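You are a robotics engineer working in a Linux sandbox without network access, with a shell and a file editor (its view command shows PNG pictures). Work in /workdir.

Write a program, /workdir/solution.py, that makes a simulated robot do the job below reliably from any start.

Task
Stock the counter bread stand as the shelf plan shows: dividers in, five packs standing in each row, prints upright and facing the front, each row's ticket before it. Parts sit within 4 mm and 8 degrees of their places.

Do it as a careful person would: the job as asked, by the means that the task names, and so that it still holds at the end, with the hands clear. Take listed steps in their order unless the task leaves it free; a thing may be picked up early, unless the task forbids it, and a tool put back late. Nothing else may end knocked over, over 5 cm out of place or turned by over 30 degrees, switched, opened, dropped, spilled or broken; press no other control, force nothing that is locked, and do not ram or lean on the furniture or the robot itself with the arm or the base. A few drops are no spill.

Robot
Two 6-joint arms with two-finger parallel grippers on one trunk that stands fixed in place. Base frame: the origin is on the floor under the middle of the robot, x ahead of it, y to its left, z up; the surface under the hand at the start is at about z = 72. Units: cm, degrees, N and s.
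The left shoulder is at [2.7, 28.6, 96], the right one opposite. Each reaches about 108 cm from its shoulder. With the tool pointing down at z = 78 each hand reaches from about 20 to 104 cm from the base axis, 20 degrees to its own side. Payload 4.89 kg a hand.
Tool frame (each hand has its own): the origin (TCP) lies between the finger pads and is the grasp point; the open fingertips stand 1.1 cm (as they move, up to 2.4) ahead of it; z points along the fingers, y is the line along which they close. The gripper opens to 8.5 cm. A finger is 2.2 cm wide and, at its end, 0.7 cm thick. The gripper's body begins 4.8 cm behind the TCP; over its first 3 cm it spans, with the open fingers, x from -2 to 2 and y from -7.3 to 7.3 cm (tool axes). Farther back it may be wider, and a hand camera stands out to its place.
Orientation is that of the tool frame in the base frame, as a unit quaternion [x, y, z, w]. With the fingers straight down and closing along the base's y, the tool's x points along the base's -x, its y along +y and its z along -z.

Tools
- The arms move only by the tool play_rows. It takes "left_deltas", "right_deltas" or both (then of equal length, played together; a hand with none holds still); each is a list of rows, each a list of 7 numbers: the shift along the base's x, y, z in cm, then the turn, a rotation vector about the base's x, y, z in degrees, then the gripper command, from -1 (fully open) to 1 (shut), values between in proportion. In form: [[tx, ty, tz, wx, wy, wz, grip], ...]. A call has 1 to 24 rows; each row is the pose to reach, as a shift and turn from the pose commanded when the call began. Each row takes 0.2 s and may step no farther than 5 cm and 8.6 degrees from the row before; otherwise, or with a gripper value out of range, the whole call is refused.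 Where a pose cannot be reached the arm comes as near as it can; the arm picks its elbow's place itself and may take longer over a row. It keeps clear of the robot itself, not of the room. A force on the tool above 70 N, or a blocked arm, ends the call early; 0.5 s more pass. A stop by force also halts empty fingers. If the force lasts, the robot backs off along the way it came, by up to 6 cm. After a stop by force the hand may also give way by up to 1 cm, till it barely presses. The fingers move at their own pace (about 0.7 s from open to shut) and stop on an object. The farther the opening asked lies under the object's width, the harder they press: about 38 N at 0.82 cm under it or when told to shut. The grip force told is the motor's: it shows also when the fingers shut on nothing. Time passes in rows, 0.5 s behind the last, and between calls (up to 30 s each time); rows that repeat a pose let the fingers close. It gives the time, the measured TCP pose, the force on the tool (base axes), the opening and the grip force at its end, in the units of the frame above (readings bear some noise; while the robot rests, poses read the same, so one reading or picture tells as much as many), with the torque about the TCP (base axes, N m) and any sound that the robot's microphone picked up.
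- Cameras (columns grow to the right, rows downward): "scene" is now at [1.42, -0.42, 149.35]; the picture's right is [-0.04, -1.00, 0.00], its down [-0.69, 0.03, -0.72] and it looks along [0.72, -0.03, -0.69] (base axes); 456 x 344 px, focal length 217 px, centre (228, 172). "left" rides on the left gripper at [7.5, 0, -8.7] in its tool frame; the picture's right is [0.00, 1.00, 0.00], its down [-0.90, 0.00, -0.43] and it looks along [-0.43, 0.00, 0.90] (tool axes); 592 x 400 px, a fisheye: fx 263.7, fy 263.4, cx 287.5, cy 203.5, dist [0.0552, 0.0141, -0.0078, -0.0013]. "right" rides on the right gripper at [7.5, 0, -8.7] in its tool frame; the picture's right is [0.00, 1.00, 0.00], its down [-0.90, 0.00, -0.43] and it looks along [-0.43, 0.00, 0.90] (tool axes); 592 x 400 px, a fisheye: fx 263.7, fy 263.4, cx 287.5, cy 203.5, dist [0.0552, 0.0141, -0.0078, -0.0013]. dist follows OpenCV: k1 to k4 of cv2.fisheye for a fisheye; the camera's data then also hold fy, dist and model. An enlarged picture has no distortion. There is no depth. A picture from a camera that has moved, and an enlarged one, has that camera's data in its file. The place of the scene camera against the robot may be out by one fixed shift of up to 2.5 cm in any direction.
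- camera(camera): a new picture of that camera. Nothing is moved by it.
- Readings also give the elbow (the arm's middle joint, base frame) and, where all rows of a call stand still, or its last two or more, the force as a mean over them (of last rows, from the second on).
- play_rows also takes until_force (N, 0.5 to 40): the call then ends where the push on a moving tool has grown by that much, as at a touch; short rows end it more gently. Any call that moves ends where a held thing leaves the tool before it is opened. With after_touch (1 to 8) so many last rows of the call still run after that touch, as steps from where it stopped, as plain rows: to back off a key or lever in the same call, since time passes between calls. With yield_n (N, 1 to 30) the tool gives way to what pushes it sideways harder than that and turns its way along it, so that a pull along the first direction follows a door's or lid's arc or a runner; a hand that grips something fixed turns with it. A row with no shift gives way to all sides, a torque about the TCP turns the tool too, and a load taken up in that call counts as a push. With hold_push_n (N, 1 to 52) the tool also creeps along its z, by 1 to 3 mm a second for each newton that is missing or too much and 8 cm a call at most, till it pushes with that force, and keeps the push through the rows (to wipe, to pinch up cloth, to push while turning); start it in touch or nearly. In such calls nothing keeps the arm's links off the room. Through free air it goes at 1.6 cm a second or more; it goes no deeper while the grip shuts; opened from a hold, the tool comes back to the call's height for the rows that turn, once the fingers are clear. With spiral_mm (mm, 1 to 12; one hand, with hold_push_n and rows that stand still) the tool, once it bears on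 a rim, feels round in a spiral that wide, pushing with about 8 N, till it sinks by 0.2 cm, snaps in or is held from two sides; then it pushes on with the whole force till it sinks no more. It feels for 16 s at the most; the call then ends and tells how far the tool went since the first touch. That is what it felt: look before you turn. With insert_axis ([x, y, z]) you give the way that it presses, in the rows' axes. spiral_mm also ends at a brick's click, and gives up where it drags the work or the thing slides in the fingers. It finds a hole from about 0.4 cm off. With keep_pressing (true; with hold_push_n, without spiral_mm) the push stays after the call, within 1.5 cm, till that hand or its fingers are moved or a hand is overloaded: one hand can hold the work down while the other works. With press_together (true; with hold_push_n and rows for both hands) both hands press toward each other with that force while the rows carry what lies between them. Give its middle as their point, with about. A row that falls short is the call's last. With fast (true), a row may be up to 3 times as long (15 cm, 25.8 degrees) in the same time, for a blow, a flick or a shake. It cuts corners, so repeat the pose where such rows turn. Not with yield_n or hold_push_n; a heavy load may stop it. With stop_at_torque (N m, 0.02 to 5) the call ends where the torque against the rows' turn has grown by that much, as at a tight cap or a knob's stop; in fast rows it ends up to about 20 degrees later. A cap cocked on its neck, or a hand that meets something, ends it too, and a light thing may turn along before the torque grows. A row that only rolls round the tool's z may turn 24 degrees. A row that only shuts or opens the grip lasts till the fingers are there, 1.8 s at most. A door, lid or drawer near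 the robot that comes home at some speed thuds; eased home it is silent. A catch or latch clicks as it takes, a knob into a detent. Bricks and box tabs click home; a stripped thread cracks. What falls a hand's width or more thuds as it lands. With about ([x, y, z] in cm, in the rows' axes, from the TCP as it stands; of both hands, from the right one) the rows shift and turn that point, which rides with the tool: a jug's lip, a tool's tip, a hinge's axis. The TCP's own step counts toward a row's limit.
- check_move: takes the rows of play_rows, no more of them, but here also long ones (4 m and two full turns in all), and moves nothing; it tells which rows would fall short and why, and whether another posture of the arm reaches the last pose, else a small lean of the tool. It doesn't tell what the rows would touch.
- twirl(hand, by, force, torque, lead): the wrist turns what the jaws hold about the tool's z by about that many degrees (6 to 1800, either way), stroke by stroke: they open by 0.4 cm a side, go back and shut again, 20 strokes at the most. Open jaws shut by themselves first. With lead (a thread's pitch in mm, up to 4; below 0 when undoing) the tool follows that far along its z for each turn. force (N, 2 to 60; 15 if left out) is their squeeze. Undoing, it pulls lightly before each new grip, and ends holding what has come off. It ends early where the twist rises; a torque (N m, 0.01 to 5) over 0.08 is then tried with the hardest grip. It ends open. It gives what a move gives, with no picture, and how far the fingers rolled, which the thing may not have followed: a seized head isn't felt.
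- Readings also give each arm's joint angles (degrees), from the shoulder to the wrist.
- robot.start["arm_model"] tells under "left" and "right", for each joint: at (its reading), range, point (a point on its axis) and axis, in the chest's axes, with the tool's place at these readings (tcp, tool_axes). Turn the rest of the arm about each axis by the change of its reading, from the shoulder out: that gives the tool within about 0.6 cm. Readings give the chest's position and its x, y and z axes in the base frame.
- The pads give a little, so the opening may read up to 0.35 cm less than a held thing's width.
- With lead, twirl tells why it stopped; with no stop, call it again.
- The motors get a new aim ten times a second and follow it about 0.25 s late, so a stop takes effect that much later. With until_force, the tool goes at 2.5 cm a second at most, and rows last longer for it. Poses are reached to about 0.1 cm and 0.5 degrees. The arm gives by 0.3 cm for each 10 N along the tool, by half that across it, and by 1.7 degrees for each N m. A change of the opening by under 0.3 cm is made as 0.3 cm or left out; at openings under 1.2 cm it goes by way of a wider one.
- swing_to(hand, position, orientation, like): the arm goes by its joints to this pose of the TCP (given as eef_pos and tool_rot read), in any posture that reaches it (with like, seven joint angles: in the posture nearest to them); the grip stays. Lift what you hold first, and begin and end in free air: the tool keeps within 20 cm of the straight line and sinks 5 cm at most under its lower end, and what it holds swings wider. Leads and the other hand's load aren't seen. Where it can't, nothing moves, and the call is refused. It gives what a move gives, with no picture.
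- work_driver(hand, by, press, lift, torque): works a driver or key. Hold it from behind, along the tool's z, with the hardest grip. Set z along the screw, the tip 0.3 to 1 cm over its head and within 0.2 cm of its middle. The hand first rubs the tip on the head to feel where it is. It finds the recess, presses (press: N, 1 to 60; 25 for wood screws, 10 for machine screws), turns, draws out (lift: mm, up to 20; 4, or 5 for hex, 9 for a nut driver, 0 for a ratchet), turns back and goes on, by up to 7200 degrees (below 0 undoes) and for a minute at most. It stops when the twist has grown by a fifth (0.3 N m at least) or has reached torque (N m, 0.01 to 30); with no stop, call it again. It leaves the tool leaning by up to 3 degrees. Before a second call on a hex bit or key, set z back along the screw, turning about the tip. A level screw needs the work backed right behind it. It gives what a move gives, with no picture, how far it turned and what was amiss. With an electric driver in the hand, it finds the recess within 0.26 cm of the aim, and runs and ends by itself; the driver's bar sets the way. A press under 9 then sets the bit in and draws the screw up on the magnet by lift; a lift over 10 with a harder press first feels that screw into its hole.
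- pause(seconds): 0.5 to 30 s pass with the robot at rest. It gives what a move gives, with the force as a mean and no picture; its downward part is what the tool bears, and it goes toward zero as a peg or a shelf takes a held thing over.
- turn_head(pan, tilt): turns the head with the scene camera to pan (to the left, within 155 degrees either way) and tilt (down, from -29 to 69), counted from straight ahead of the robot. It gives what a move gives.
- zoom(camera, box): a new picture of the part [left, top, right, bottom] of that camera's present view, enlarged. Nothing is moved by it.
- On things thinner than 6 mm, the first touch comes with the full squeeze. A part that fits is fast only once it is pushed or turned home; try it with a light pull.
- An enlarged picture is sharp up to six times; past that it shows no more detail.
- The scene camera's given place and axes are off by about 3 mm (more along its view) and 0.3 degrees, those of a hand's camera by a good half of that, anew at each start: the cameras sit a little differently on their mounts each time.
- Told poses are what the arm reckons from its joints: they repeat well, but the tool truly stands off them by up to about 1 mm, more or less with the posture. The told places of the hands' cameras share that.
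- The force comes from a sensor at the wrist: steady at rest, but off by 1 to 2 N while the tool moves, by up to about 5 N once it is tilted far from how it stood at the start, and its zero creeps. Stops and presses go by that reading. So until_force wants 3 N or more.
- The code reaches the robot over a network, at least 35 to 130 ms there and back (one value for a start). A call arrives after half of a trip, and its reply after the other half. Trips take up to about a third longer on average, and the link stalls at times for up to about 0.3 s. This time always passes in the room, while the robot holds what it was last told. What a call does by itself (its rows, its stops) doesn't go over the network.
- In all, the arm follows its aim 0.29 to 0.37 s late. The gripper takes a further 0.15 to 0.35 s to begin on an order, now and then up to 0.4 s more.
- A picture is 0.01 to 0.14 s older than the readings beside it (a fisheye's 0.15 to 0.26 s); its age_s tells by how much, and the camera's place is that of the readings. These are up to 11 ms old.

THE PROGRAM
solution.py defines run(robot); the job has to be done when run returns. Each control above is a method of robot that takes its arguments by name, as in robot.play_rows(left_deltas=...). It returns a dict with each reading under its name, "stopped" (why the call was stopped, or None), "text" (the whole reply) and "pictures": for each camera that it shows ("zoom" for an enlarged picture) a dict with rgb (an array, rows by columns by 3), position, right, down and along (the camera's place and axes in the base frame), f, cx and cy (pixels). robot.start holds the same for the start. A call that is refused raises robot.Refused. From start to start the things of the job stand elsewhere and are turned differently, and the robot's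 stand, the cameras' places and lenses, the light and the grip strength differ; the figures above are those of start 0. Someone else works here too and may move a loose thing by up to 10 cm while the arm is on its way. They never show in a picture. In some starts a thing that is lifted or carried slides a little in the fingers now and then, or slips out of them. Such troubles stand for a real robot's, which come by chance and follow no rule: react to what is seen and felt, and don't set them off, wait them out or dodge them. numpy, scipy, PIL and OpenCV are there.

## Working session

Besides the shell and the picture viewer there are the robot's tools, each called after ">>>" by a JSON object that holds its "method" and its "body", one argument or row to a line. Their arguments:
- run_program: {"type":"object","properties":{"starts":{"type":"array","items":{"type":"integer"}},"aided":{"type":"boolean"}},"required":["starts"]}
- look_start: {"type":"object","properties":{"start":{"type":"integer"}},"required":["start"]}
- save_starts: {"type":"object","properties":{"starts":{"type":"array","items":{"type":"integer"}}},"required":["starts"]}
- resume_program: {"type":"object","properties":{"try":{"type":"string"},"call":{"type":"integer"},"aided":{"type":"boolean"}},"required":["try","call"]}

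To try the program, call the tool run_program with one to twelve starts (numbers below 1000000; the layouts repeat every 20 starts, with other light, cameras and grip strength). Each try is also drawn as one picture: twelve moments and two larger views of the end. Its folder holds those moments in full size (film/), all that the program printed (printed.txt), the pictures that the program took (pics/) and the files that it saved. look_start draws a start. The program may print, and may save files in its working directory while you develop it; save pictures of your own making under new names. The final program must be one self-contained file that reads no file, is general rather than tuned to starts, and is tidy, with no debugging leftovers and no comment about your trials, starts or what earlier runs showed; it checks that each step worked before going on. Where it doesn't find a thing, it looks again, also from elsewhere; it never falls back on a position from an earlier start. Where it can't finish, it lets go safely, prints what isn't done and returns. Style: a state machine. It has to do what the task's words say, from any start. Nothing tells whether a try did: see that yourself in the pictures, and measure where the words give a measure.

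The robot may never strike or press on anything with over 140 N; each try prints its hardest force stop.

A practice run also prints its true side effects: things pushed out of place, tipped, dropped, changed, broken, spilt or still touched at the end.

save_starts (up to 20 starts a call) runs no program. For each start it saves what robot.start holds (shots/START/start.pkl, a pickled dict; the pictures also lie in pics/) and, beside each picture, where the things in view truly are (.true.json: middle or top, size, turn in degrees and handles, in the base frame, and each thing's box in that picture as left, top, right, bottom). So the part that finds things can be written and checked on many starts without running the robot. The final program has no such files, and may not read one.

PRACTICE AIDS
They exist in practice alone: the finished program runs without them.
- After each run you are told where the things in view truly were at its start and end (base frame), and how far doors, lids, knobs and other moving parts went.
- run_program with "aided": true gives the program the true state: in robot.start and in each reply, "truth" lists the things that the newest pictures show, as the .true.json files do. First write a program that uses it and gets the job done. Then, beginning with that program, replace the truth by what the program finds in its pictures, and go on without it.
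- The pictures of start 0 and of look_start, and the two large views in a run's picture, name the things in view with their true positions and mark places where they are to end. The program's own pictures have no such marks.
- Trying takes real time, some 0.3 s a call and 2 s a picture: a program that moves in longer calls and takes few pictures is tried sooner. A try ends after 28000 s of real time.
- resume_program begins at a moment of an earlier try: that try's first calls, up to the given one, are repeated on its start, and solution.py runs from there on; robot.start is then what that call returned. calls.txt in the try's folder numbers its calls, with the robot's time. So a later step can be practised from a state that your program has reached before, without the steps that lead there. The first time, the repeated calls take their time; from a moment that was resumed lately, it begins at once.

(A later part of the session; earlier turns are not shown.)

```bash
cd /workdir/dev && sed -n 1,400p src/g_job.py
```

```text
# ---------------------------------------------------------------- what is known of the counter

# seat: the part's pose in the stand's axes.
Task = collections.namedtuple("Task", "part seat")
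# A part's way in one grip. in_the_air: seat is then a pose in the base frame; aside, touches: see Planner.first_leg.
Leg = collections.namedtuple("Leg", "cost hand grip seat in_the_air aside touches", defaults=[False, 0.0, 0])

COUNTER = np.array([(x, y, TABLE_Z + z) for x, z in ((EDGE_X, 0), (118, 28)) for y in (-72, 66)])
SWEEP = [np.array([x, y * way, TABLE_Z + 3]) for x, way in ((65, 1), (90, -1)) for y in (-50, -25, 0, 25, 50)]
MEETING_Z = TABLE_Z + 30
MEETINGS = [shift(68, 0, MEETING_Z) @ turn(z=yaw) @ turn(x=roll)
            for yaw in range(0, 360, 15) for roll in (0, -20, 20, -45, 45)]


class GiveUp(Exception):
    pass


class Counter:
    """The stand with the parts that are in it, and the shelf plan behind it."""

    def __init__(self):
        self.stand = self.plan = self.order = None
        self.placed = []

    def stand_sightings(self, view):
        guesses = headed_all_ways(view.spots("slate", TABLE_Z + 3, 25), shift(z=-3), 15)
        fits = search([STAND], view, guesses, 15, [3, 3, 1.5, 0, 0, 8])
        return [shift(z=TABLE_Z - pose[2, 3]) @ pose for pose in distinct(fits, 0.55, 10)]

    def read_plan(self, view):
        """Finds the card, and reads the rows' colours off it from left to right."""
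        label = shift(z=-4.3) @ PLAN_LEAN @ shift(y=-PLAN_COLUMNS[1])
        guesses = [shift(*spot) @ turn(z=angle) @ label
                   for spot in view.spots("yellow", TABLE_Z + 4.4, 8) for angle in range(-45, 46, 15)]
        for card in distinct(search(PLAN, view, guesses, 6, [3, 3, 0.3, 0, 0, 10]), 0.65, 0)[:1]:
            stripes = [apply(card, [(0, y + 1.1, z) for z in range(9, 24)]) for y in PLAN_COLUMNS]
            order = [max(COLOURS, key=lambda colour: view.painted(colour, stripe)) for stripe in stripes]
            if len(set(order)) == 3:
                self.plan, self.order = card, order
        return self.plan is not None

    def plan_boxes(self):
        return [] if self.plan is None else [(self.plan, *PLAN_BOX)]

    def part_boxes(self, margin=0.0, but=None):
        return [task.part.box(self.stand @ task.seat, margin) for task in self.placed if task is not but]

    def stand_boxes(self):
        return [(self.stand, *box) for box in STAND_BOXES]

    def obstacles(self):
        return [*self.plan_boxes(), *self.stand_boxes(), *self.part_boxes()]

    def in_stand(self, pose):
        return count_inside(pose[:3, 3], [(self.stand, (-14, -19, 0), (13, 19, 14))]) > 0

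    def over(self, part, seat, offset):
        """A part's pose this far, in the stand's axes, off where it is set down in a seat."""
        seat = part.as_set_down(seat)
        place = shift(*seat[:3, 3])
        return self.stand @ place @ offset @ inverse(place) @ seat

    def way_in(self, part, seat):
        """The poses that a hand has to allow for when it brings a part into a seat."""
        offsets = [shift(z=1.5) @ part.entry, *(offset for offset, _ in part.way_down)]
        leant = [offset @ turn(y=-part.play_in_hand[4]) for offset in offsets]
        return [self.over(part, seat, offset) for offset in (np.eye(4), *offsets, *leant)]

    def fit_stand(self, view, guess, spread, screens=()):
        """Fits the stand's outline together with the slots, or the dividers in them."""
        dividers = [task for task in self.placed if isinstance(task.part, Divider)]
        shapes = [STAND, *(Shape("white edge", [apply(seat, part.shapes[0].faces[0])]) for part, seat in dividers)]
        hidden = [*screens, *((guess, *box) for box in SIDE_BOXES * (len(dividers) == 2)),
                  *(task.part.box(guess @ task.seat, (0.3, 0, 0)) for task in self.placed[2:])]
        return fit(shapes + [SLOTS] * (len(dividers) < 2), [view], guess, spread, hidden)

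    def disturbed(self, task, views):
        part, seat = task.part, self.stand @ task.seat
        found = fit(part.shapes, views, seat, part.play_in_seat, self.stand_boxes() + self.part_boxes(-0.3, task))
        return found.share < 0.3 or not near(levelled(seat), levelled(found.pose), 0.65, 5.5)

    def is_foremost(self, task):
        return all(part is not task.part or seat[0, 3] >= task.seat[0, 3] for part, seat in self.placed)

    def tasks(self):
        """The job in the plan's order. The middle row comes last, so that packs can change hands in it."""
        divider, packs = Divider(), [Pack(colour) for colour in self.order]
        return ([Task(divider, shift(1.9, y, 4.9)) for y in SLOT_Y]
                + [Task(packs[row], shift(8.78 - 3.65 * place, ROW_Y[row], 5.7) @ turn(y=15))
                   for row in (0, 2, 1) for place in range(5)]
                + [Task(Ticket(colour), shift(-12.25, y, 3.0)) for colour, y in zip(self.order, ROW_Y)])

    def stops(self, part):
        """Free seats where a part can be left for another hand or grip."""
        def count(y):
            return sum(isinstance(task.part, type(part)) and abs(task.seat[1, 3] - y) < 3 for task in self.placed)

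        if isinstance(part, Pack):
            return [shift(-6.5, y, 5.7) for y in ROW_Y if count(y) < 4]
        if isinstance(part, Ticket):
            return [shift(-12.25, y, 3.0) @ turn(z=yaw) for y in ROW_Y if not count(y) for yaw in (0, 180)]
        return []


def raised(tool, distance):
    """The tool drawn upward in the plane of its pads."""
    return shift(*(distance * frame(UP, tool[:3, 1])[:3, 0])) @ tool


def cheapest(legs):
    return min([Leg(np.inf, None, None, None), *legs], key=lambda leg: leg.cost)


class Planner:
    """Finds the easiest way to bring a part to its seat: straight, by way of a stop, or from hand to hand."""

    def __init__(self, counter, hands, task):
        part = self.part = task.part
        self.hands, self.obstacles = hands, counter.obstacles()

        def legs_into(seat):
            return [Leg(cost, *hold, seat) for hold, cost in self.holds(counter.way_in(part, seat), part.grips).items()]

        straight = [leg for symmetry in part.symmetries for leg in legs_into(task.seat @ symmetry)]
        self.legs = list(straight)
        for legs in map(legs_into, counter.stops(part)):
            onward = self.joined({(leg.hand, leg.grip): leg.cost for leg in legs}, straight)
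            self.legs += [leg._replace(cost=leg.cost + 3 + onward.cost) for leg in legs]

    def holds(self, poses, grips, clearance=3.5):
        """What it costs to hold the part in all these poses, for each hand and grip that can."""
        costs = {}
        for grip in grips:
            tools, corners = [pose @ grip.pose for pose in poses], gripper_corners(grip.width + self.part.let_go)
            corners, slant = np.array([apply(tool, corners) for tool in tools]), angle_between(tools[0][:3, 2], -UP)
            if slant > 60 or corners[..., 2].min() < TABLE_Z + clearance or count_inside(corners, self.obstacles):
                continue
            for hand in self.hands:
                spare = hand.arm.spare(shift(z=max(TRAVEL_Z - tools[0][2, 3], 8)) @ tools[0], *tools)
                if spare > 0.4:
                    across = abs(tools[0][1, 3] - hand.arm.base[1])
                    costs[hand, grip] = grip.cost / 2 + slant / 30 + max(0.0, 1 - spare / 2) + across / 100
        return costs

    @staticmethod
    def joined(holds, legs):
        """The cheapest of the legs that begin with one of the holds."""
        return cheapest(leg._replace(cost=leg.cost + holds.get((leg.hand, leg.grip), np.inf)) for leg in legs)

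    def first_leg(self, source, crowd, failures):
        """The leg that takes the part up, if possible by a grip that hasn't failed yet.

        A stray part has a crowd of points round it. To touch fewer, the open fingers may come down a little aside."""
        part, pose = self.part, self.part.as_gripped(source)
        grips, clearance = (part.grips, 3.5) if crowd is None else (part.grips + part.edge_grips, 0.6)
        legs = []
        for (hand, grip), cost in self.holds([pose], grips, clearance).items():
            onward = [self.offer(hand, grip)] if grip in part.edge_grips else self.legs
            leg, tool = self.joined({(hand, grip): cost + 2 * failures[grip]}, onward), pose @ grip.pose
            if crowd is None:
                legs.append(leg)
                continue
            pinched = count_inside(crowd, gripper_boxes(tool, grip.width))
            for aside in np.array([0, -0.5, 0.5]) * (grip.ajar - grip.width - 0.5 * (not grip.soft)):
                touches = (pinched + 2 * count_inside(crowd, hand_boxes(tool @ shift(y=aside), grip.ajar))) / 3
                legs.append(leg._replace(cost=leg.cost + touches / 6 + abs(aside), aside=aside, touches=touches))
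        return cheapest(legs)

    def way_out(self, source, crowd):
        """The hand that drags a stray part into the open, its pose with the fingertips in the part, and the shift."""
        part, ways = self.part, [(np.inf, None, None, None)]
        top = part.body(source)[:, 2].max() - source[2, 3]
        for angle in range(0, 360, 30):
            spot = frame(source[:3, part.half.argmax()], UP, source[:3, 3]) @ turn(z=angle) @ shift(x=-part.half[2] / 2)
            holds = {hold: cost + count_inside(crowd, gripper_boxes(shift(z=top) @ spot @ hold[1].pose, 0.0)) / 6
                     for hold, cost in self.holds([shift(z=top) @ spot], FINGERTIPS, 0.6).items()}
            bumps = 0
            for distance in (3, 6, 9, 12) if holds else ():
                way, (hand, grip) = shift(*(distance * spot[:3, 0])), min(holds, key=holds.get)
                moved = part.as_gripped(way @ source)
                bumps += count_inside(crowd, [part.box(moved)]) / 30
                cramped = part.cramped(moved, crowd) / 60 + max(EDGE_X + 7 - moved[0, 3], 0)
                cramped += 8 * (not self.holds([moved], part.edge_grips, 0.6))
                ways.append((holds[hand, grip] + distance + bumps + cramped, hand, spot @ grip.pose, way))
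        return min(ways, key=lambda way: way[0])[1:]

    def offer(self, hand, grip):
        """The leg that ends with the part held out to the other hand."""
        inward, grips = (1, -1.2 * np.sign(hand.arm.base[1]), -0.1), self.grips_beside(grip)
        offers = [Leg(8 + angle_between((pose @ grip.pose)[:3, 2], inward) / 12, hand, grip, pose, True)
                  for pose in MEETINGS]
        return cheapest(leg._replace(cost=leg.cost + self.take_over(leg, grips).cost)
                        for leg in offers if leg.cost < 11.5 and hand.arm.spare(leg.seat @ grip.pose) > 2)

    def grips_beside(self, first):
        """The grips by which a second hand can take the part without touching the first."""
        body = np.concatenate([filled(pose, np.subtract(low, 0.35), np.add(high, 0.35))
                               for pose, low, high in hand_boxes(first.pose, first.width)])
        return [grip for grip in self.part.grips if not count_inside(body, hand_boxes(grip.pose, grip.ajar))]

    def take_over(self, offer, grips):
        """The leg by which the other hand takes what is held out."""
        return self.joined(self.holds([offer.seat], grips), [leg for leg in self.legs if leg.hand is not offer.hand])


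# ---------------------------------------------------------------- the state machine

class Job:
    """Each state is a method that does one step, checks it and returns the next state."""

    VISITS = 20

    def __init__(self, robot):
        self.link = Link(robot)
        self.hands = [Hand(self.link, side) for side in ("left", "right")]
        self.cameras = {hand: HandCamera(hand) for hand in self.hands}
        self.scene = SceneCamera(self.link)
        self.counter = Counter()
        self.todo, self.undone, self.disturbed = [], [], []
        self.repairs_left = 4
        self.visits, self.failures = collections.Counter(), collections.Counter()   # of states, of grips; per task
        self.overview = None                          # the newest view of the whole counter
        self.loose = collections.defaultdict(list)    # the poses of the parts to take, the next one first
        self.last_seen = []                           # spots at which to look first
        self.left_behind = collections.defaultdict(list)   # spots where a part was lost or let lie
        self.seen = None                              # the pose of a part that was set down or traced
        self.crowd = None                             # boxes of the things round it, if it was traced
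        self.hand, self.leg = self.hands[0], None     # the hand over the counter, and what is planned for the part
        self.held = self.taken_at = None              # the part's pose in the tool's axes; the tool's when taking it up
        self.probe = np.eye(4)                        # a shift of the seat, found by touch or by trial

    def run(self):
        state = self.prepare
        while state:
            self.visits[state] += 1
            try:
                if self.visits[state] > self.VISITS:
                    raise GiveUp(f"the step '{state.__name__}' does not succeed")
                state = state()
            except (GiveUp, self.link.robot.Refused) as reason:
                print(f"Trouble: {reason}.")
                way_out = {self.give_up: self.finish, self.finish: None}
                state = way_out.get(state, self.give_up if self.todo else self.finish)
        undone = [task.part.name for task in self.disturbed + self.undone + self.todo]
        undone += [] if self.counter.order else ["the whole job"]
        print(f"Not done: {', '.join(undone)}." if undone else "The stand is stocked.")

    # -- helpers

    @property
    def task(self):
        return self.todo[0]

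    @property
    def part(self):
        return self.task.part

    def begin_task(self):
        self.visits.clear()
        self.failures.clear()
        self.crowd, self.last_seen = None, []

    def planner(self):
        return Planner(self.counter, self.hands, self.task)

    def use(self, hand):
        """Only one hand works over the counter at a time."""
        if hand is not self.hand:
            self.hand.park()
            self.hand = hand
        return hand

    def look(self, box=None):
        return self.cameras[self.hand].look(box)

    def views_of(self, spots, distance, glance=13, yaw=0):
        """One view after the other of the spots, each from the free hand on its side."""
        free = [hand for hand in self.hands if self.held is None or hand is not self.leg.hand]
        for index, spot in enumerate(spots):
            if any(np.linalg.norm(spot - other) < 5 for other in spots[:index]):
                continue
            for hand in sorted(free, key=lambda hand: abs(hand.arm.base[1] - spot[1]) - 20 * (hand is self.hand)):
                pose = hand.viewpoint(spot, distance, glance, yaw)
                if pose is not None and not self.use(hand).travel(pose, FULL_OPENING):
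                    yield self.look()
                    break

    def look_over_counter(self):
        self.hand.park()
        self.overview = self.scene.look(COUNTER, self.counter.plan_boxes())
        return self.overview

    def loose_parts(self, view, expected=None):
        """The parts of the present kind that are not in their seats. A file of packs goes on beyond the view."""
        view.screens += self.counter.part_boxes(0.2)
        poses = [pose for pose in self.part.sightings(view, expected)
                 if not count_inside(pose[:3, 3], self.counter.part_boxes(0.3) + self.counter.plan_boxes())]
        while isinstance(self.part, Pack) and 0 < len(poses) < sum(task.part is self.part for task in self.todo):
            poses.append(levelled(poses[-1]) @ shift(x=CARTON_PITCH) @ turn(y=15))
        return poses

    def look_round(self, spot):
        """Views of a spot from three sides, and the likeliest pose of the part in them, whatever its posture."""
        part, counter = self.part, self.counter
        views = [view for yaw in (-100, 0, 100) for view in self.views_of([spot], 28, part.stray_glance, yaw)]
        if len(views) < 2:
            return views, Fit(shift(*spot), 0.0)
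        known = [(other.skin, counter.stand @ seat) for other, seat in counter.placed]
        found = locate(part.skin, views, strewn(spot, 12), known + [(part.skin, pose) for pose in self.loose[part]])
        note("part", part.name, found.share, found.pose)
        return views, found

    def traced(self, spots):
        """Looks round one spot after the other till the part shows. What shows far off a spot gets a closer look."""
        part = self.part
        for spot in spots:
            views, found = self.look_round(spot)
            if found.share > 0.75 * part.least_evidence and np.linalg.norm(found.pose[:2, 3] - spot[:2]) > 8:
                views, found = self.look_round(found.pose[:3, 3])
            if found.share > part.least_evidence:
                self.seen, self.last_seen = part.right_way_up(found.pose, views), [found.pose[:3, 3]]
                self.crowd = self.crowd_round(self.seen, views)
                return True
        return False

    def crowd_round(self, pose, views):
        """Points in the things that stand round a part."""
        bodies = [kind.body(other) for kind in dict.fromkeys(task.part for task in self.todo)
                  for other in self.loose[kind] or kind.sightings(views[1]) if apart(other, pose)[0] > 3]
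        fixed = [filled(*box) for box in self.counter.obstacles()]
        points = np.concatenate([woodwork(views, pose[:3, 3]), *bodies, *fixed])
        beyond = np.abs(apply(inverse(pose), points)) - self.part.half
        return points[(beyond.max(1) > 0) & (beyond.max(1) < 15)]

    def holding(self):
        return self.leg.hand.holds(self.leg.grip)

    def skew(self, grip):
        """How far the held part is turned from where this grip would have it."""
        return angle_between(grip.pose[1, :3], self.held[:3, 1])

    def seize(self, leg, pose):
        """Goes down over a part and closes the fingers on it. If they don't hold it, they come up again."""
        hand, grip = leg.hand, leg.grip
        pose = pose @ shift(*(leg.aside * grip.pose[:3, 1]))
        tool = pose @ grip.pose
        short = np.inf if hand.go(raised(tool, 4.5), 1.5) else hand.feel(tool, 0.15)
        if short < 0.9:
            if short:
                short += 0.15
                hand.go(raised(tool, short))
            hand.close(grip)
            note("seize", short, hand.opening, hand.squeeze, hand.force)
            if hand.holds(grip):
                self.leg, self.held = leg, inverse(raised(tool, short)) @ pose
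                return True
            hand.grip(grip.ajar)
        hand.go(raised(tool, 8), 2)
        self.failures[grip] += 1
        return False

    def measure_stand(self, view, screens=(), guess=None):
        """Tells what share of the stand the view shows where it was, or near a guess; a good fit updates its pose."""
        guess = self.counter.stand if guess is None else guess
        found = self.counter.fit_stand(view, guess, [0.3, 0.3, 0.04, 0, 0, 0.6], screens)
        note("stand", found.share, found.pose)
        if found.share > 0.6:
            self.counter.stand = shift(z=TABLE_Z - found.pose[2, 3]) @ found.pose
        return found.share

    def measure_part(self, place, view=None):
        """Measures the part's pose near a place in the stand; False if it doesn't show there."""
        part, counter, view = self.part, self.counter, view or self.look()
        self.measure_stand(view, [part.box(counter.stand @ place, (1, 0, 0))])
        found = fit(part.shapes, [view], counter.stand @ place, part.play_in_seat, counter.stand_boxes())
        note("part", part.name, found.share, found.pose)
        self.seen, self.crowd, self.last_seen = found.pose, None, [found.pose[:3, 3]]
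        return found.share > part.least_share

    def tool_for(self, offset):
        """The tool's pose that has the held part this far off its seat, in the stand's axes."""
        return self.counter.over(self.part, self.leg.seat, self.probe @ offset) @ inverse(self.held)

    def lookout(self):
        """Beside the seat and over everything, with the camera between the slots or straight over a divider."""
        stand, over = self.counter.stand, self.tool_for(shift(z=14.4 - self.leg.seat[2, 3]))
        camera = inverse(stand) @ over @ CAMERA_ON_TOOL
        for y in [0] if isinstance(self.part, Divider) else sorted(SLOT_Y, key=lambda y: abs(y - camera[1, 3])):
            pose = shift(*((y - camera[1, 3]) * stand[:3, 1])) @ over
            if abs(y + 25 * camera[1, 2]) < 18 and self.hand.arm.spare(pose) > 0.5 and self.hand.passes(pose):
                return pose
        return over

    def crosswise(self, place):
        """The tool's pose that has the held part at a place, turned a quarter one way or the other."""
        tools = [place @ turn(z=yaw) @ inverse(self.held) for yaw in (-90, 90)]
        return max(tools, key=lambda tool: min(self.hand.arm.spare(tool), 3) - apart(self.hand.pose, tool)[1] / 180)

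    def height_over(self, offset):
```

```bash
cd /workdir/dev && sed -n 400,773p src/g_job.py
```

```text
    def height_over(self, offset):
        return (self.hand.pose - self.tool_for(offset))[2, 3]

    # -- states

    def prepare(self):
        for hand in self.hands:
            self.cameras[hand].calibrate()
            hand.park()
        return self.survey

    def survey(self):
        """Finds the stand where it was, with the scene camera or with a hand's, and measures it from close by."""
        counter, overview = self.counter, self.look_over_counter()
        sightings = map(counter.stand_sightings, itertools.chain([overview], self.views_of(SWEEP[:5], 45)))
        former = [] if counter.stand is None else [counter.stand]
        for rough in itertools.chain(former, itertools.chain.from_iterable(sightings)):
            for view in self.views_of([rough[:3, 3]], 36):
                slid = slide(STAND, view, rough, 14).pose
                nearer = fit([STAND], [view], slid, [2, 2, 0.1, 0, 0, 3], reaches=FAR).pose
                if any(self.measure_stand(view, guess=guess) > 0.6 for guess in (*former, nearer)):
                    self.scene.calibrate(overview, counter.stand)
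                    return self.choose if counter.order else self.read_plan
        raise GiveUp("the stand is not to be found")

    def read_plan(self):
        counter = self.counter
        views = itertools.chain([self.overview], self.views_of([spot + (10, 0, 8) for spot in SWEEP[5:]], 45, 60))
        if not any(map(counter.read_plan, views)):
            raise GiveUp("the shelf plan is not to be found")
        for hand in self.hands:
            hand.tall_things = counter.plan_boxes()
        self.todo = counter.tasks()
        self.begin_task()
        return self.true_up

    def true_up(self):
        for hand in sorted(self.hands, key=lambda hand: hand is not self.hand):
            self.cameras[self.use(hand)].true_up(self.counter.stand)
        return self.choose

    def choose(self):
        if not self.todo:
            return self.inspect
        if self.held is not None:
            return self.carry
        return self.approach if self.loose[self.part] else self.find

    def find(self):
        """Has a hand look where the part was last, where the scene camera gives a clue, and at last all over."""
        again, self.crowd = self.visits[self.find] > 1, None
        if again:
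            self.look_over_counter()
        self.overview.screens = self.counter.plan_boxes() + self.counter.part_boxes(0.5)
        spots = self.last_seen + self.left_behind[self.part][:2] + self.part.clues(self.overview)
        for group in (spots, SWEEP) if again else (spots,):
            for view in self.views_of(group, 27, self.part.glance):
                self.loose[self.part] = self.loose_parts(view)
                if self.loose[self.part]:
                    return self.approach
            if again and self.traced(group):
                return self.judge
        if again:
            raise GiveUp(f"a {self.part.name} is not to be found")
        return self.find

    def approach(self):
        """Picks a hand and a grip, and hovers over the part.

        One that has fallen into a tight spot is dragged out; one that can't be had waits till its fellows are gone."""
        poses, failures = self.loose[self.part], sum(self.failures.values())
        self.leg = self.planner().first_leg(poses[0], self.crowd, self.failures)
        fallen = self.crowd is not None and self.leg.grip not in self.part.grips
        tight = fallen and self.visits[self.drag] < failures + 3 * (self.leg.cost == np.inf or self.leg.touches > 4)
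        waits = isinstance(self.part, Divider) if tight else self.leg.cost == np.inf or failures > 2
        if waits and len(poses) > 1 and not self.counter.in_stand(poses[0]):
            self.left_behind[self.part].insert(0, poses.pop(0)[:3, 3])
            self.failures.clear()
            self.crowd = None
            return self.approach
        if tight:
            return self.drag
        if self.leg.cost == np.inf:
            raise GiveUp(f"no hand can bring the {self.part.name} to its place")
        note("leg", self.leg.hand.side, (self.part.grips + self.part.edge_grips).index(self.leg.grip), self.leg.cost, self.leg.aside, self.leg.touches, len(poses))
        hover = raised(self.part.as_gripped(poses[0]) @ self.leg.grip.pose, 8)
        if self.use(self.leg.hand).travel(hover, self.leg.grip.ajar):
            self.failures[self.leg.grip] += 1
            return self.approach
        return self.aim if self.crowd is None else self.grasp

    def drag(self):
        """Rests the shut fingers lightly on a fallen part, and draws it along."""
        hand, tool, way = self.planner().way_out(self.loose[self.part][0], self.crowd)
        if hand is None or self.use(hand).travel(raised(tool, 10), 0.0):
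            return self.approach
        self.last_seen = [(way @ self.loose[self.part].pop(0))[:3, 3]]
        hand.go(raised(tool, 4.5), 1.5)
        hand.feel(raised(tool, -1), 0.1)
        note("drag", self.leg.cost, self.leg.touches, way[:2, 3], (hand.pose - tool)[2, 3])
        hand.play([hand.pose] * 4 + hand.line(hand.pose, way @ hand.pose, 0.2), hold_push_n=3)
        note("dragged", hand.force, (hand.pose - tool)[:3, 3])
        hand.go(raised(hand.pose, 8), 1.5)
        return self.trace

    def aim(self):
        """Looks again, and goes on only if the part is right under the fingers."""
        (source, *others), view = self.loose[self.part], self.look()
        if self.counter.in_stand(source):
            found = fit(self.part.shapes, [view], source, self.part.play_in_seat)
            seen = [found.pose, *others] if found.share > 0.4 else []
        else:
            seen = self.loose_parts(view, source)
        self.loose[self.part], self.last_seen = seen, [source[:3, 3]]
        if not seen:
            return self.trace
        note("part", self.part.name, 1, seen[0])
        return self.grasp if near(levelled(seen[0]), levelled(source), 1.5, 6) else self.approach

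    def grasp(self):
        source = self.loose[self.part].pop(0)
        self.last_seen = [source[:3, 3]]
        if not self.seize(self.leg, self.part.as_gripped(source)):
            return self.trace
        self.taken_at = self.hand.pose
        return self.carry

    def carry(self):
        hand, leg = self.use(self.leg.hand), self.leg
        hand.go(shift(z=3) @ hand.pose, 1)
        goal, height = (leg.seat @ inverse(self.held), MEETING_Z) if leg.in_the_air else (self.lookout(), TRAVEL_Z)
        stopped = self.holding() and hand.travel(goal, height=height)
        if not self.holding():
            return self.lost
        if stopped:
            return self.carry
        return self.check_offer if leg.in_the_air else self.align

    def check_offer(self):
        """The other hand looks at the print on what is held out; if that is askew, it is held out anew."""
        giver = self.leg
        self.hand = next(hand for hand in self.hands if hand is not giver.hand)
        patience = self.visits[self.check_offer]
        found = not isinstance(self.part, Divider) and self.traced([giver.seat[:3, 3]])
        if found and not near(self.seen, giver.seat, 0.6 + patience / 5, 10 + 5 * patience):
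            held = inverse(giver.hand.pose) @ self.seen
            leg = self.planner().offer(giver.hand, dataclasses.replace(giver.grip, pose=inverse(held)))
            if leg.cost == np.inf:
                raise GiveUp(f"the {self.part.name} cannot change hands")
            self.leg, self.held = leg, held
            return self.carry
        return self.take_over if self.holding() else self.lost

    def take_over(self):
        giver, planner = self.leg, self.planner()
        taker = planner.take_over(giver, planner.grips_beside(giver.grip))
        if taker.hand.travel(raised(giver.seat @ taker.grip.pose, 8), taker.grip.ajar):
            return self.check_offer
        if not self.seize(taker, giver.seat):
            return self.check_offer
        giver.hand.grip(giver.grip.ajar)
        giver.hand.go(giver.hand.pose @ shift(z=-10), 1)
        giver.hand.park()
        return self.carry

    def align(self):
        """Measures the stand, and the part in the fingers, in one picture."""
        view, tool = self.look(WIDEST if isinstance(self.part, Divider) else WIDE), self.hand.pose
        if self.measure_stand(view, [self.part.box(tool @ self.held, 0.4)]) < 0.45 and not self.visits[self.survey]:
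            return self.survey
        found = self.part.fit_in_hand(view, tool @ self.held)
        note("part", self.part.name, found.share, found.pose)
        if found.share > 0.3:
            self.held = inverse(tool) @ found.pose
        return self.revise if self.skew(self.leg.grip) > 10 else self.enter

    def revise(self):
        """A part that has rolled in the fingers goes the way that suits this grip, or else the floor levels it."""
        planner, seat = self.planner(), self.leg.seat
        leg = planner.joined({(self.hand, grip): self.skew(grip) / 3 for grip in self.part.grips}, planner.legs)
        self.leg = leg if leg.cost < 20 else self.leg
        note("revised", leg.cost, self.skew(self.leg.grip), self.leg.seat[:3, 3])
        if self.skew(self.leg.grip) > 10:
            self.held = inverse(self.leg.grip.pose)
        return self.enter if near(self.leg.seat, seat, 0.1, 1) else self.carry

    def enter(self):
        """Brings the part to just over its seat."""
        hand, part = self.hand, self.part
        self.probe = part.probes[self.visits[self.back_out] % len(part.probes)]
        entry = self.tool_for(part.entry)
        if hand.follow([(shift(z=max(self.height_over(part.entry), 0)) @ entry, 2), (entry, 1.5)]):
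            return self.back_out
        return self.perch if isinstance(part, Divider) else self.insert

    def perch(self):
        """Stands a divider in its slots with its nose on the front wall, and grips it anew in case it has slid.

        If the slots then press it sideways, the hand is off their middle."""
        hand, grip, perch = self.hand, self.leg.grip, self.part.perch
        hand.go(self.tool_for(shift(z=1) @ perch), 0.4, until_force=5)
        short = hand.feel(self.tool_for(shift(z=-0.7) @ perch), 0.15)
        note("sag", self.height_over(perch), hand.force)
        if not 0 < short < 2.2:
            return self.back_out
        hand.grip(grip.ajar)
        self.held = inverse(grip.pose) @ twist(untwist(grip.pose @ self.held) * [0, 1, 0, 1, 0, 1])
        hand.go(self.tool_for(perch), 0.4, until_force=5)
        unloaded = hand.force
        hand.close(grip)
        self.probe = shift(y=GIVE * (hand.force - unloaded) @ self.counter.stand[:3, 1]) @ self.probe
        note("sides", self.probe[1, 3], 0)
        return self.feel_wall

    def feel_wall(self):
        """Lifts the divider a little and backs it up to the stand's back wall, till it gets no farther."""
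        start, wall, beyond = (self.tool_for(nose_down(5, x, 5.0)) for x in (-0.7, 0, 1.3))
        if self.hand.go(start, 0.7):
            return self.back_out
        if self.hand.feel(beyond, 0.06) > 1.3:
            self.hand.feel(beyond, 0.06)
        felt = (self.hand.pose - wall)[:3, 3] @ self.counter.stand[:3, 0]
        note("wall", felt, self.hand.force)
        self.probe = shift(x=felt - 0.04) @ self.probe
        return self.insert if self.holding() else self.lost

    def insert(self):
        part = self.part
        self.hand.follow([(self.tool_for(pose), step) for pose, step in part.way_down], until_force=part.push)
        note("in", (self.hand.pose - self.tool_for(np.eye(4)))[:3, 3], self.hand.force)
        height = self.height_over(np.eye(4))
        if self.holding() and height < 0.6 + part.leeway * min(self.visits[self.back_out], 2):
            return self.release
        return self.feel_slot if self.holding() and height < 1.6 and isinstance(part, Ticket) else self.back_out

    def feel_slot(self):
        """A ticket that stands on its holder's rim feels round for the slot."""
        self.hand.play([self.hand.pose] * 2, hold_push_n=6, spiral_mm=4, insert_axis=[0, 0, -1])
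        off = (self.hand.pose - self.tool_for(np.eye(4)))[:3, 3] @ self.counter.stand[:3, :3]
        note("in", off, self.hand.force)
        self.probe = shift(*off[:2]) @ self.probe
        return self.release if self.holding() and off[2] < 0.45 else self.back_out

    def back_out(self):
        """The part has caught on something: it is lifted, and brought up again."""
        if not self.holding():
            return self.lost
        self.hand.go(shift(z=max(1 - self.height_over(self.part.entry), 0)) @ self.hand.pose, 1)
        return self.show if isinstance(self.part, Divider) else self.carry

    def show(self):
        """Turns a divider's face to the scene camera, with the dark stand behind it, to see how it is held."""
        hand, grip, part = self.hand, self.leg.grip, self.part
        hand.travel(self.crosswise(shift(*self.counter.stand[:3, 3]) @ shift(x=-13, z=17)))
        meant = hand.pose @ inverse(grip.pose)
        view = self.scene.look(filled(*part.box(meant, 4)), hand_boxes(hand.pose, hand.opening))
        slip = part.slip(view, meant)
        note("shown", 0, slip)
        self.held = inverse(grip.pose) @ shift(*slip[:3])
        return self.level if abs(slip[4]) > 5 and self.visits[self.level] < 4 and self.holding() else self.carry

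    def level(self):
        """Rights a tipped divider in the fingers by pressing its low end on the floor of the free rows."""
        tool = self.crosswise(self.counter.stand @ shift(-4, SLOT_Y[1], 4.4))
        if not self.hand.travel(shift(z=8) @ tool):
            self.hand.go(tool, 0.35, until_force=12)
        return self.show

    def release(self):
        hand, part = self.hand, self.part
        upright, self.held = self.tool_for(np.eye(4)), None
        hand.grip(self.leg.grip.width + part.let_go)
        hand.follow([(shift(z=lift) @ upright, step) for lift, step in ((1.7, 0.35), (3.8, 0.7), (9, 2))])
        return self.verify

    def verify(self):
        """Looks at what was set down; at a ticket from the front, as only there it shows whether it is level."""
        part, stand = self.part, self.counter.stand
        place = part.as_set_down(self.leg.seat)
        spots = [apply(stand, place[:3, 3])] if isinstance(part, Ticket) else []
        view = next(self.views_of(spots, 27, part.glance, heading(stand)), None)
        return self.judge if self.measure_part(place, view) else self.trace

    def judge(self):
        """A part that is not in its seat is taken up again; a pack in its seat has to lean like its fellows."""
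        if not self.part.is_in(self.counter.stand @ self.task.seat, self.seen):
            self.loose[self.part].insert(0, self.seen)
            return self.approach
        if isinstance(self.part, Pack) and not 9 < roll_and_lean(self.seen)[1] < 21.5 and self.visits[self.lean] < 3:
            return self.lean
        return self.tick_off

    def lean(self):
        """With the shut fingers, tips an upright pack back, or pushes in the foot of one that slouches."""
        hand, grip, stand = self.use(self.leg.hand), self.leg.grip, self.counter.stand
        middle = shift(*self.seen[:3, 3]) @ turn(z=heading(stand))

        def at(x, z):
            return middle @ shift(x, 0, z) @ grip.pose

        if roll_and_lean(self.seen)[1] < 15:
            height, end = 1.5, 0.3 * self.visits[self.lean] - 1.75
        else:
            height, end = -0.5, (inverse(middle) @ stand @ self.task.seat)[0, 3] - 2.6
        hand.travel(at(-3.2, 8), 0.0)
        hand.go(at(-3.2, 3.5), 1)
        hand.follow([(at(-3.2, height), 0.5), (at(end, height), 0.25)], until_force=4)
        hand.follow([(at(end - 0.4, height + 0.5), 0.5), (at(end + 1.4, 9), 2)])
        hand.grip(grip.ajar)
        return self.judge if self.measure_part(self.task.seat) else self.trace

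    def tick_off(self):
        done = self.todo.pop(0)
        self.counter.placed.append(done)
        self.begin_task()
        return self.choose if self.todo and isinstance(self.part, type(done.part)) else self.inspect

    def lost(self):
        """The part has left the fingers."""
        self.held, self.last_seen = None, [np.append(self.leg.hand.pose[:2, 3], TABLE_Z + 3)]
        self.left_behind[self.part] += self.last_seen
        self.use(self.leg.hand)
        return self.trace

    def trace(self):
        """Looks for the part in any posture near where it was last."""
        return self.judge if self.traced(self.last_seen) else self.find

    def give_up(self):
        """Puts back what is held, and goes on without this kind of part if the rest can do without it."""
        if self.held is not None:
            hand = self.use(self.leg.hand)
            hand.travel(shift(z=8) @ self.taken_at)
            hand.go(self.taken_at, 0.4, until_force=4)
            hand.grip(self.leg.grip.ajar)
            self.held = None
        dropped = [task for task in self.todo if task.part is self.part or isinstance(self.part, Divider)]
        self.undone += dropped
        self.todo = self.todo[len(dropped):]
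        self.begin_task()
        return self.choose

    def inspect(self):
        """Looks over the packs. One that was disturbed after it had been placed is seen to again if it can be had."""
        counter = self.counter
        packs = [task for task in counter.placed if isinstance(task.part, Pack)]
        spots = [apply(counter.stand, (-3, y, 5)) for y in SLOT_Y if packs]
        views = list(self.views_of(spots, 27, 25, heading(counter.stand)))
        if views:
            self.measure_stand(views[-1])
            self.disturbed = [task for task in packs if counter.disturbed(task, views)]
            note("disturbed", [(task.part.name, task.seat[0, 3]) for task in self.disturbed])
        task = next(filter(counter.is_foremost, self.disturbed), None)
        if task is None or not self.repairs_left:
            return self.choose if self.todo else self.finish
        counter.placed = [other for other in counter.placed if other is not task]
        self.todo, self.disturbed, self.repairs_left = [task, *self.todo], [], self.repairs_left - 1
        self.begin_task()
        return self.revisit

    def revisit(self):
        """Hovers over a part as if it had just been set down."""
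        leg = self.leg = cheapest(self.planner().legs)
        if leg.cost == np.inf:
            raise GiveUp(f"no hand reaches the disturbed {self.part.name}")
        tool = self.counter.over(self.part, leg.seat, shift(z=9)) @ leg.grip.pose
        return self.revisit if self.use(leg.hand).travel(tool, leg.grip.ajar) else self.verify

    def finish(self):
        self.hand.park()


def run(robot):
    Job(robot).run()
```

```bash
cd /workdir/dev && cat x_drop.py x8.py; ls /workdir/runs | tail -8; python k.py '042_start3' | cut -c1-170 | head -150
```

```text
# ---- DEV: injected drops
_RNG=[None];_PLAN=[None]
def _plan(job):
    if _PLAN[0] is None:
        r=_RNG[0]=np.random.default_rng(int(job.link.robot.start['pictures']['scene']['rgb'].sum())+SEED)
        _PLAN[0]=WHEN(r);_w('   dropplan',_PLAN[0])
    return _PLAN[0]
AT=lambda r,L:r.uniform(1,12) if r.random()<.6 else r.uniform(10,25)
_carry=Job.carry
def _dcarry(self):
    k=20-len(self.todo)
    if k not in _plan(self): return _carry(self)
    _PLAN[0].remove(k);r=_RNG[0];hand=self.hand
    hand.go(shift(z=3)@hand.pose,1)
    def play(poses,opening=None,**o):
        d=np.cumsum([apart(a,b)[0] for a,b in zip([hand.pose]+poses,poses)])
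        at=AT(r,d[-1])
        j=min(int(np.searchsorted(d,at)),20);origin=hand.pose;g=[1-2*x/FULL_OPENING for x in(hand.asked,self.leg.grip.width+.9)]
        rows=[[*(p-origin)[:3,3].tolist(),*untwist(p@inverse(origin))[3:].tolist(),g[i>=j]] for i,p in enumerate((poses+poses[-1:]*3)[:j+3])]
        self.link.call('play_rows',**{hand.side+'_deltas':rows});self.link.call('pause',seconds=1);hand.grip(hand.asked);_w('   DROP',at,d[-1]);return 'x'
    hand.play=lambda *a,**k:(hand.__dict__.pop('play'),play(*a,**k))[1]
    hand.travel(self.lookout())
    return self.lost
Job.carry=_dcarry
SEED=5
WHEN=lambda r:[18,19]
AT=lambda r,L:r.uniform(8,L*.95) if r.random()<.6 else r.uniform(8,18)
_tasks=Counter.tasks
Counter.tasks=lambda s:_tasks(s)[:2]
_cr=Job.crowd_round
def _crowd(s,pose,views):
    t=s.todo;s.todo=t+_tasks(s.counter)[2:]
    try: return _cr(s,pose,views)
    finally: s.todo=t
Job.crowd_round=_crowd
Job.VISITS=8
041_start17
041_start3
041_start4
042_start12
042_start14
042_start3
042_start7
042_start9
042_start3 find 
approach@34 <leg right 1 1.42 0.0 0> {v9 1.0 (41,4,3) r0,-0 y109 e0.3 t0} grasp <seize 0.0 0.27 31.5> carry <THUD call> <DROP 8.43> 
lost@44 trace {v12 66.0 (42,6,3) r1,-158 y107 e0.2 t57} {v15 67.5 (42,6,3) r56,1 y108 e0.1 t57} 
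approach@57 <leg right 1 2.8 0.0 0.0> grasp trace {v18 67.2 (41,6,3) r55,2 y106 e0.2 t58} 
approach@69 <leg right 5 3.08 0.0 0.0> 
approach@71 <leg right 2 3.38 0.0 0.0> grasp trace {v21 66.3 (40,5,3) r56,1 y104 e0.2 t58} 
approach@84 <leg right 1 4.8 0.0 0.0> grasp trace {v24 66.9 (39,5,3) r-0,159 y-77 e0.2 t58} 
approach@95 <leg right 5 4.79 0.0 0.0> grasp <seize 1.0 0.65 36.3> carry align {v25 0.7 (2,-0,14) r0,0 y1 e1.2 t2} perch <sag -0.43> <wall -0.59> insert back_out show <sh
approach@241 <leg right 14 9.42 0.0 0.0> grasp <seize 0.0 5.0 23.6> carry <THUD call> <DROP 12.77> 
lost@250 trace {v50 54.2 (38,9,2) r75,44 y-72 e0.1 t83} {v53 67.6 (38,9,2) r52,-90 y-88 e0.2 t83} 
approach@264 <leg right 18 9.76 0.0 0.0> grasp <seize 0.0 5.0 22.0> carry check_offer take_over <seize 0.0 0.31 31.4> carry align {v54 0.8 (2,-0,14) r0,-0 y-0 e0.1 t0} pe
```

```bash
cd /workdir/runs/042_start3 && ls . film | head -40; cd /workdir/dev; python k.py '042_start3' 50 135 | cut -c1-260 | head -60
```

```text
.:
calls.txt
end.png
film
film.png
log.pkl
pics
printed.txt
res.txt
solution.py

film:
00_0s.png
01_32s.png
02_56s.png
03_98s.png
04_132s.png
05_191s.png
06_258s.png
07_348s.png
08_407s.png
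09_536s.png
10_633s.png
11_694s.png
042_start3 
approach@57 <leg right 1 2.8 0.0 0.0> grasp trace {v18 67.2 (41,6,3) r55,2 y106 e0.2 t58} 
approach@69 <leg right 5 3.08 0.0 0.0> 
approach@71 <leg right 2 3.38 0.0 0.0> grasp trace {v21 66.3 (40,5,3) r56,1 y104 e0.2 t58} 
approach@84 <leg right 1 4.8 0.0 0.0> grasp trace {v24 66.9 (39,5,3) r-0,159 y-77 e0.2 t58} 
approach@95 <leg right 5 4.79 0.0 0.0> grasp <seize 1.0 0.65 36.3> carry align {v25 0.7 (2,-0,14) r0,0 y1 e1.2 t2} perch <sag -0.43> <wall -0.59> insert back_out show <shown 0 [ 0.93 -0. 0.1 0.01 0.47 -0.05]> carry align {v27 0.7 (1,0,14) r-0,0 y-0 e1.9 t1} pe
```

View /workdir/runs/042_start3/film.png

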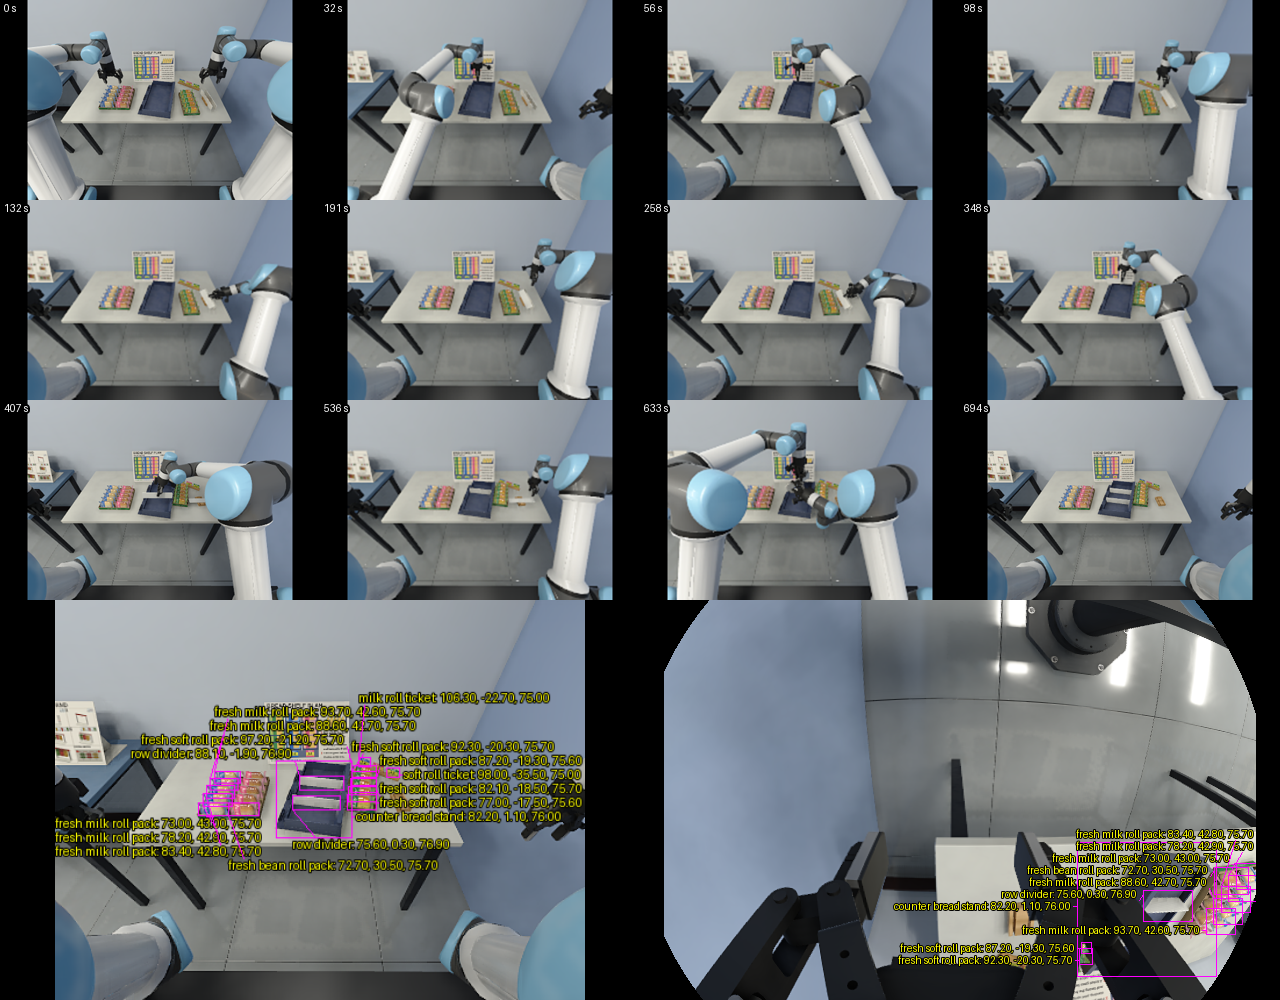

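```bash
cd /workdir/runs/042_start3 && ls pics | head -80 | tr '\n' ' '; echo; sed -n 92,125p calls.txt | cut -c1-150; cat /workdir/dev/v.py
```

```text
000_left.json 000_left.png 000_right.json 000_right.png 000_scene.json 000_scene.png 002_zoom.json 002_zoom.png 005_zoom.json 005_zoom.png 007_zoom.json 007_zoom.png 010_zoom.json 010_zoom.png 012_zoom.json 012_zoom.png 015_zoom.json 015_zoom.png 016_scene.json 016_scene.png 017_zoom.json 017_zoom.png 018_zoom.json 018_zoom.png 019_zoom.json 019_zoom.png 020_zoom.json 020_zoom.png 021_zoom.json 021_zoom.png 022_zoom.json 022_zoom.png 025_zoom.json 025_zoom.png 028_zoom.json 028_zoom.png 032_zoom.json 032_zoom.png 037_zoom.json 037_zoom.png 041_zoom.json 041_zoom.png 044_zoom.json 044_zoom.png 046_zoom.json 046_zoom.png 060_zoom.json 060_zoom.png 062_zoom.json 062_zoom.png 065_zoom.json 065_zoom.png 069_zoom.json 069_zoom.png 072_zoom.json 072_zoom.png 074_zoom.json 074_zoom.png 085_zoom.json 085_zoom.png 087_zoom.json 087_zoom.png 090_zoom.json 090_zoom.png 105_zoom.json 105_zoom.png 107_zoom.json 107_zoom.png 109_zoom.json 109_zoom.png 118_zoom.json 118_zoom.png 120_zoom.json 120_zoom.png 122_zoom.json 122_zoom.png 137_zoom.json 137_zoom.png 155_scene.json 155_scene.png 
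92 229.9 s play_rows
93 230.1 s zoom
94 234.3 s play_rows
95 234.4 s zoom
96 244.6 s play_rows
97 248.8 s play_rows
98 250.6 s play_rows
99 256.2 s play_rows
100 257.6 s play_rows
101 258.9 s play_rows
102 260.3 s play_rows
103 266.1 s play_rows
104 268.0 s play_rows
105 273.6 s play_rows
106 278.0 s play_rows
107 278.1 s zoom
108 280.4 s play_rows
109 285.8 s play_rows
110 289.0 s play_rows
111 290.4 s play_rows
112 291.7 s play_rows
113 293.3 s play_rows
114 294.9 s play_rows
115 297.0 s play_rows
116 298.9 s play_rows
117 300.5 s play_rows
118 302.1 s play_rows
119 303.4 s play_rows
120 306.3 s play_rows
121 309.3 s play_rows
122 311.9 s play_rows
123 312.0 s camera
124 312.2 s zoom
125 314.2 s play_rows
exec(open('/workdir/dev/h.py').read())
R=Run(sys.argv[1]);sc=float(sys.argv[2]);ims=[]
for i in map(int,sys.argv[3:]):
    v=R.view(i);it=[]
    for tag,a in R.notes(i):
        if tag=='stand': it.append((STAND,a[1]))
        if tag=='part':
            n=a[0].split();P=Divider() if n[0]=='divider' else {'pack':Pack,'ticket':Ticket}[n[1]](n[0]);it+=[(s,a[2]) for s in P.shapes]
    im=overlay(v,it if not os.environ.get('RAW') else [],sc);cv2.putText(im,f'{i} {v.state}',(5,20),0,.6,(255,0,255),2);ims.append(im)
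mont(ims,min(len(ims),int(os.environ.get('C',3))))
```

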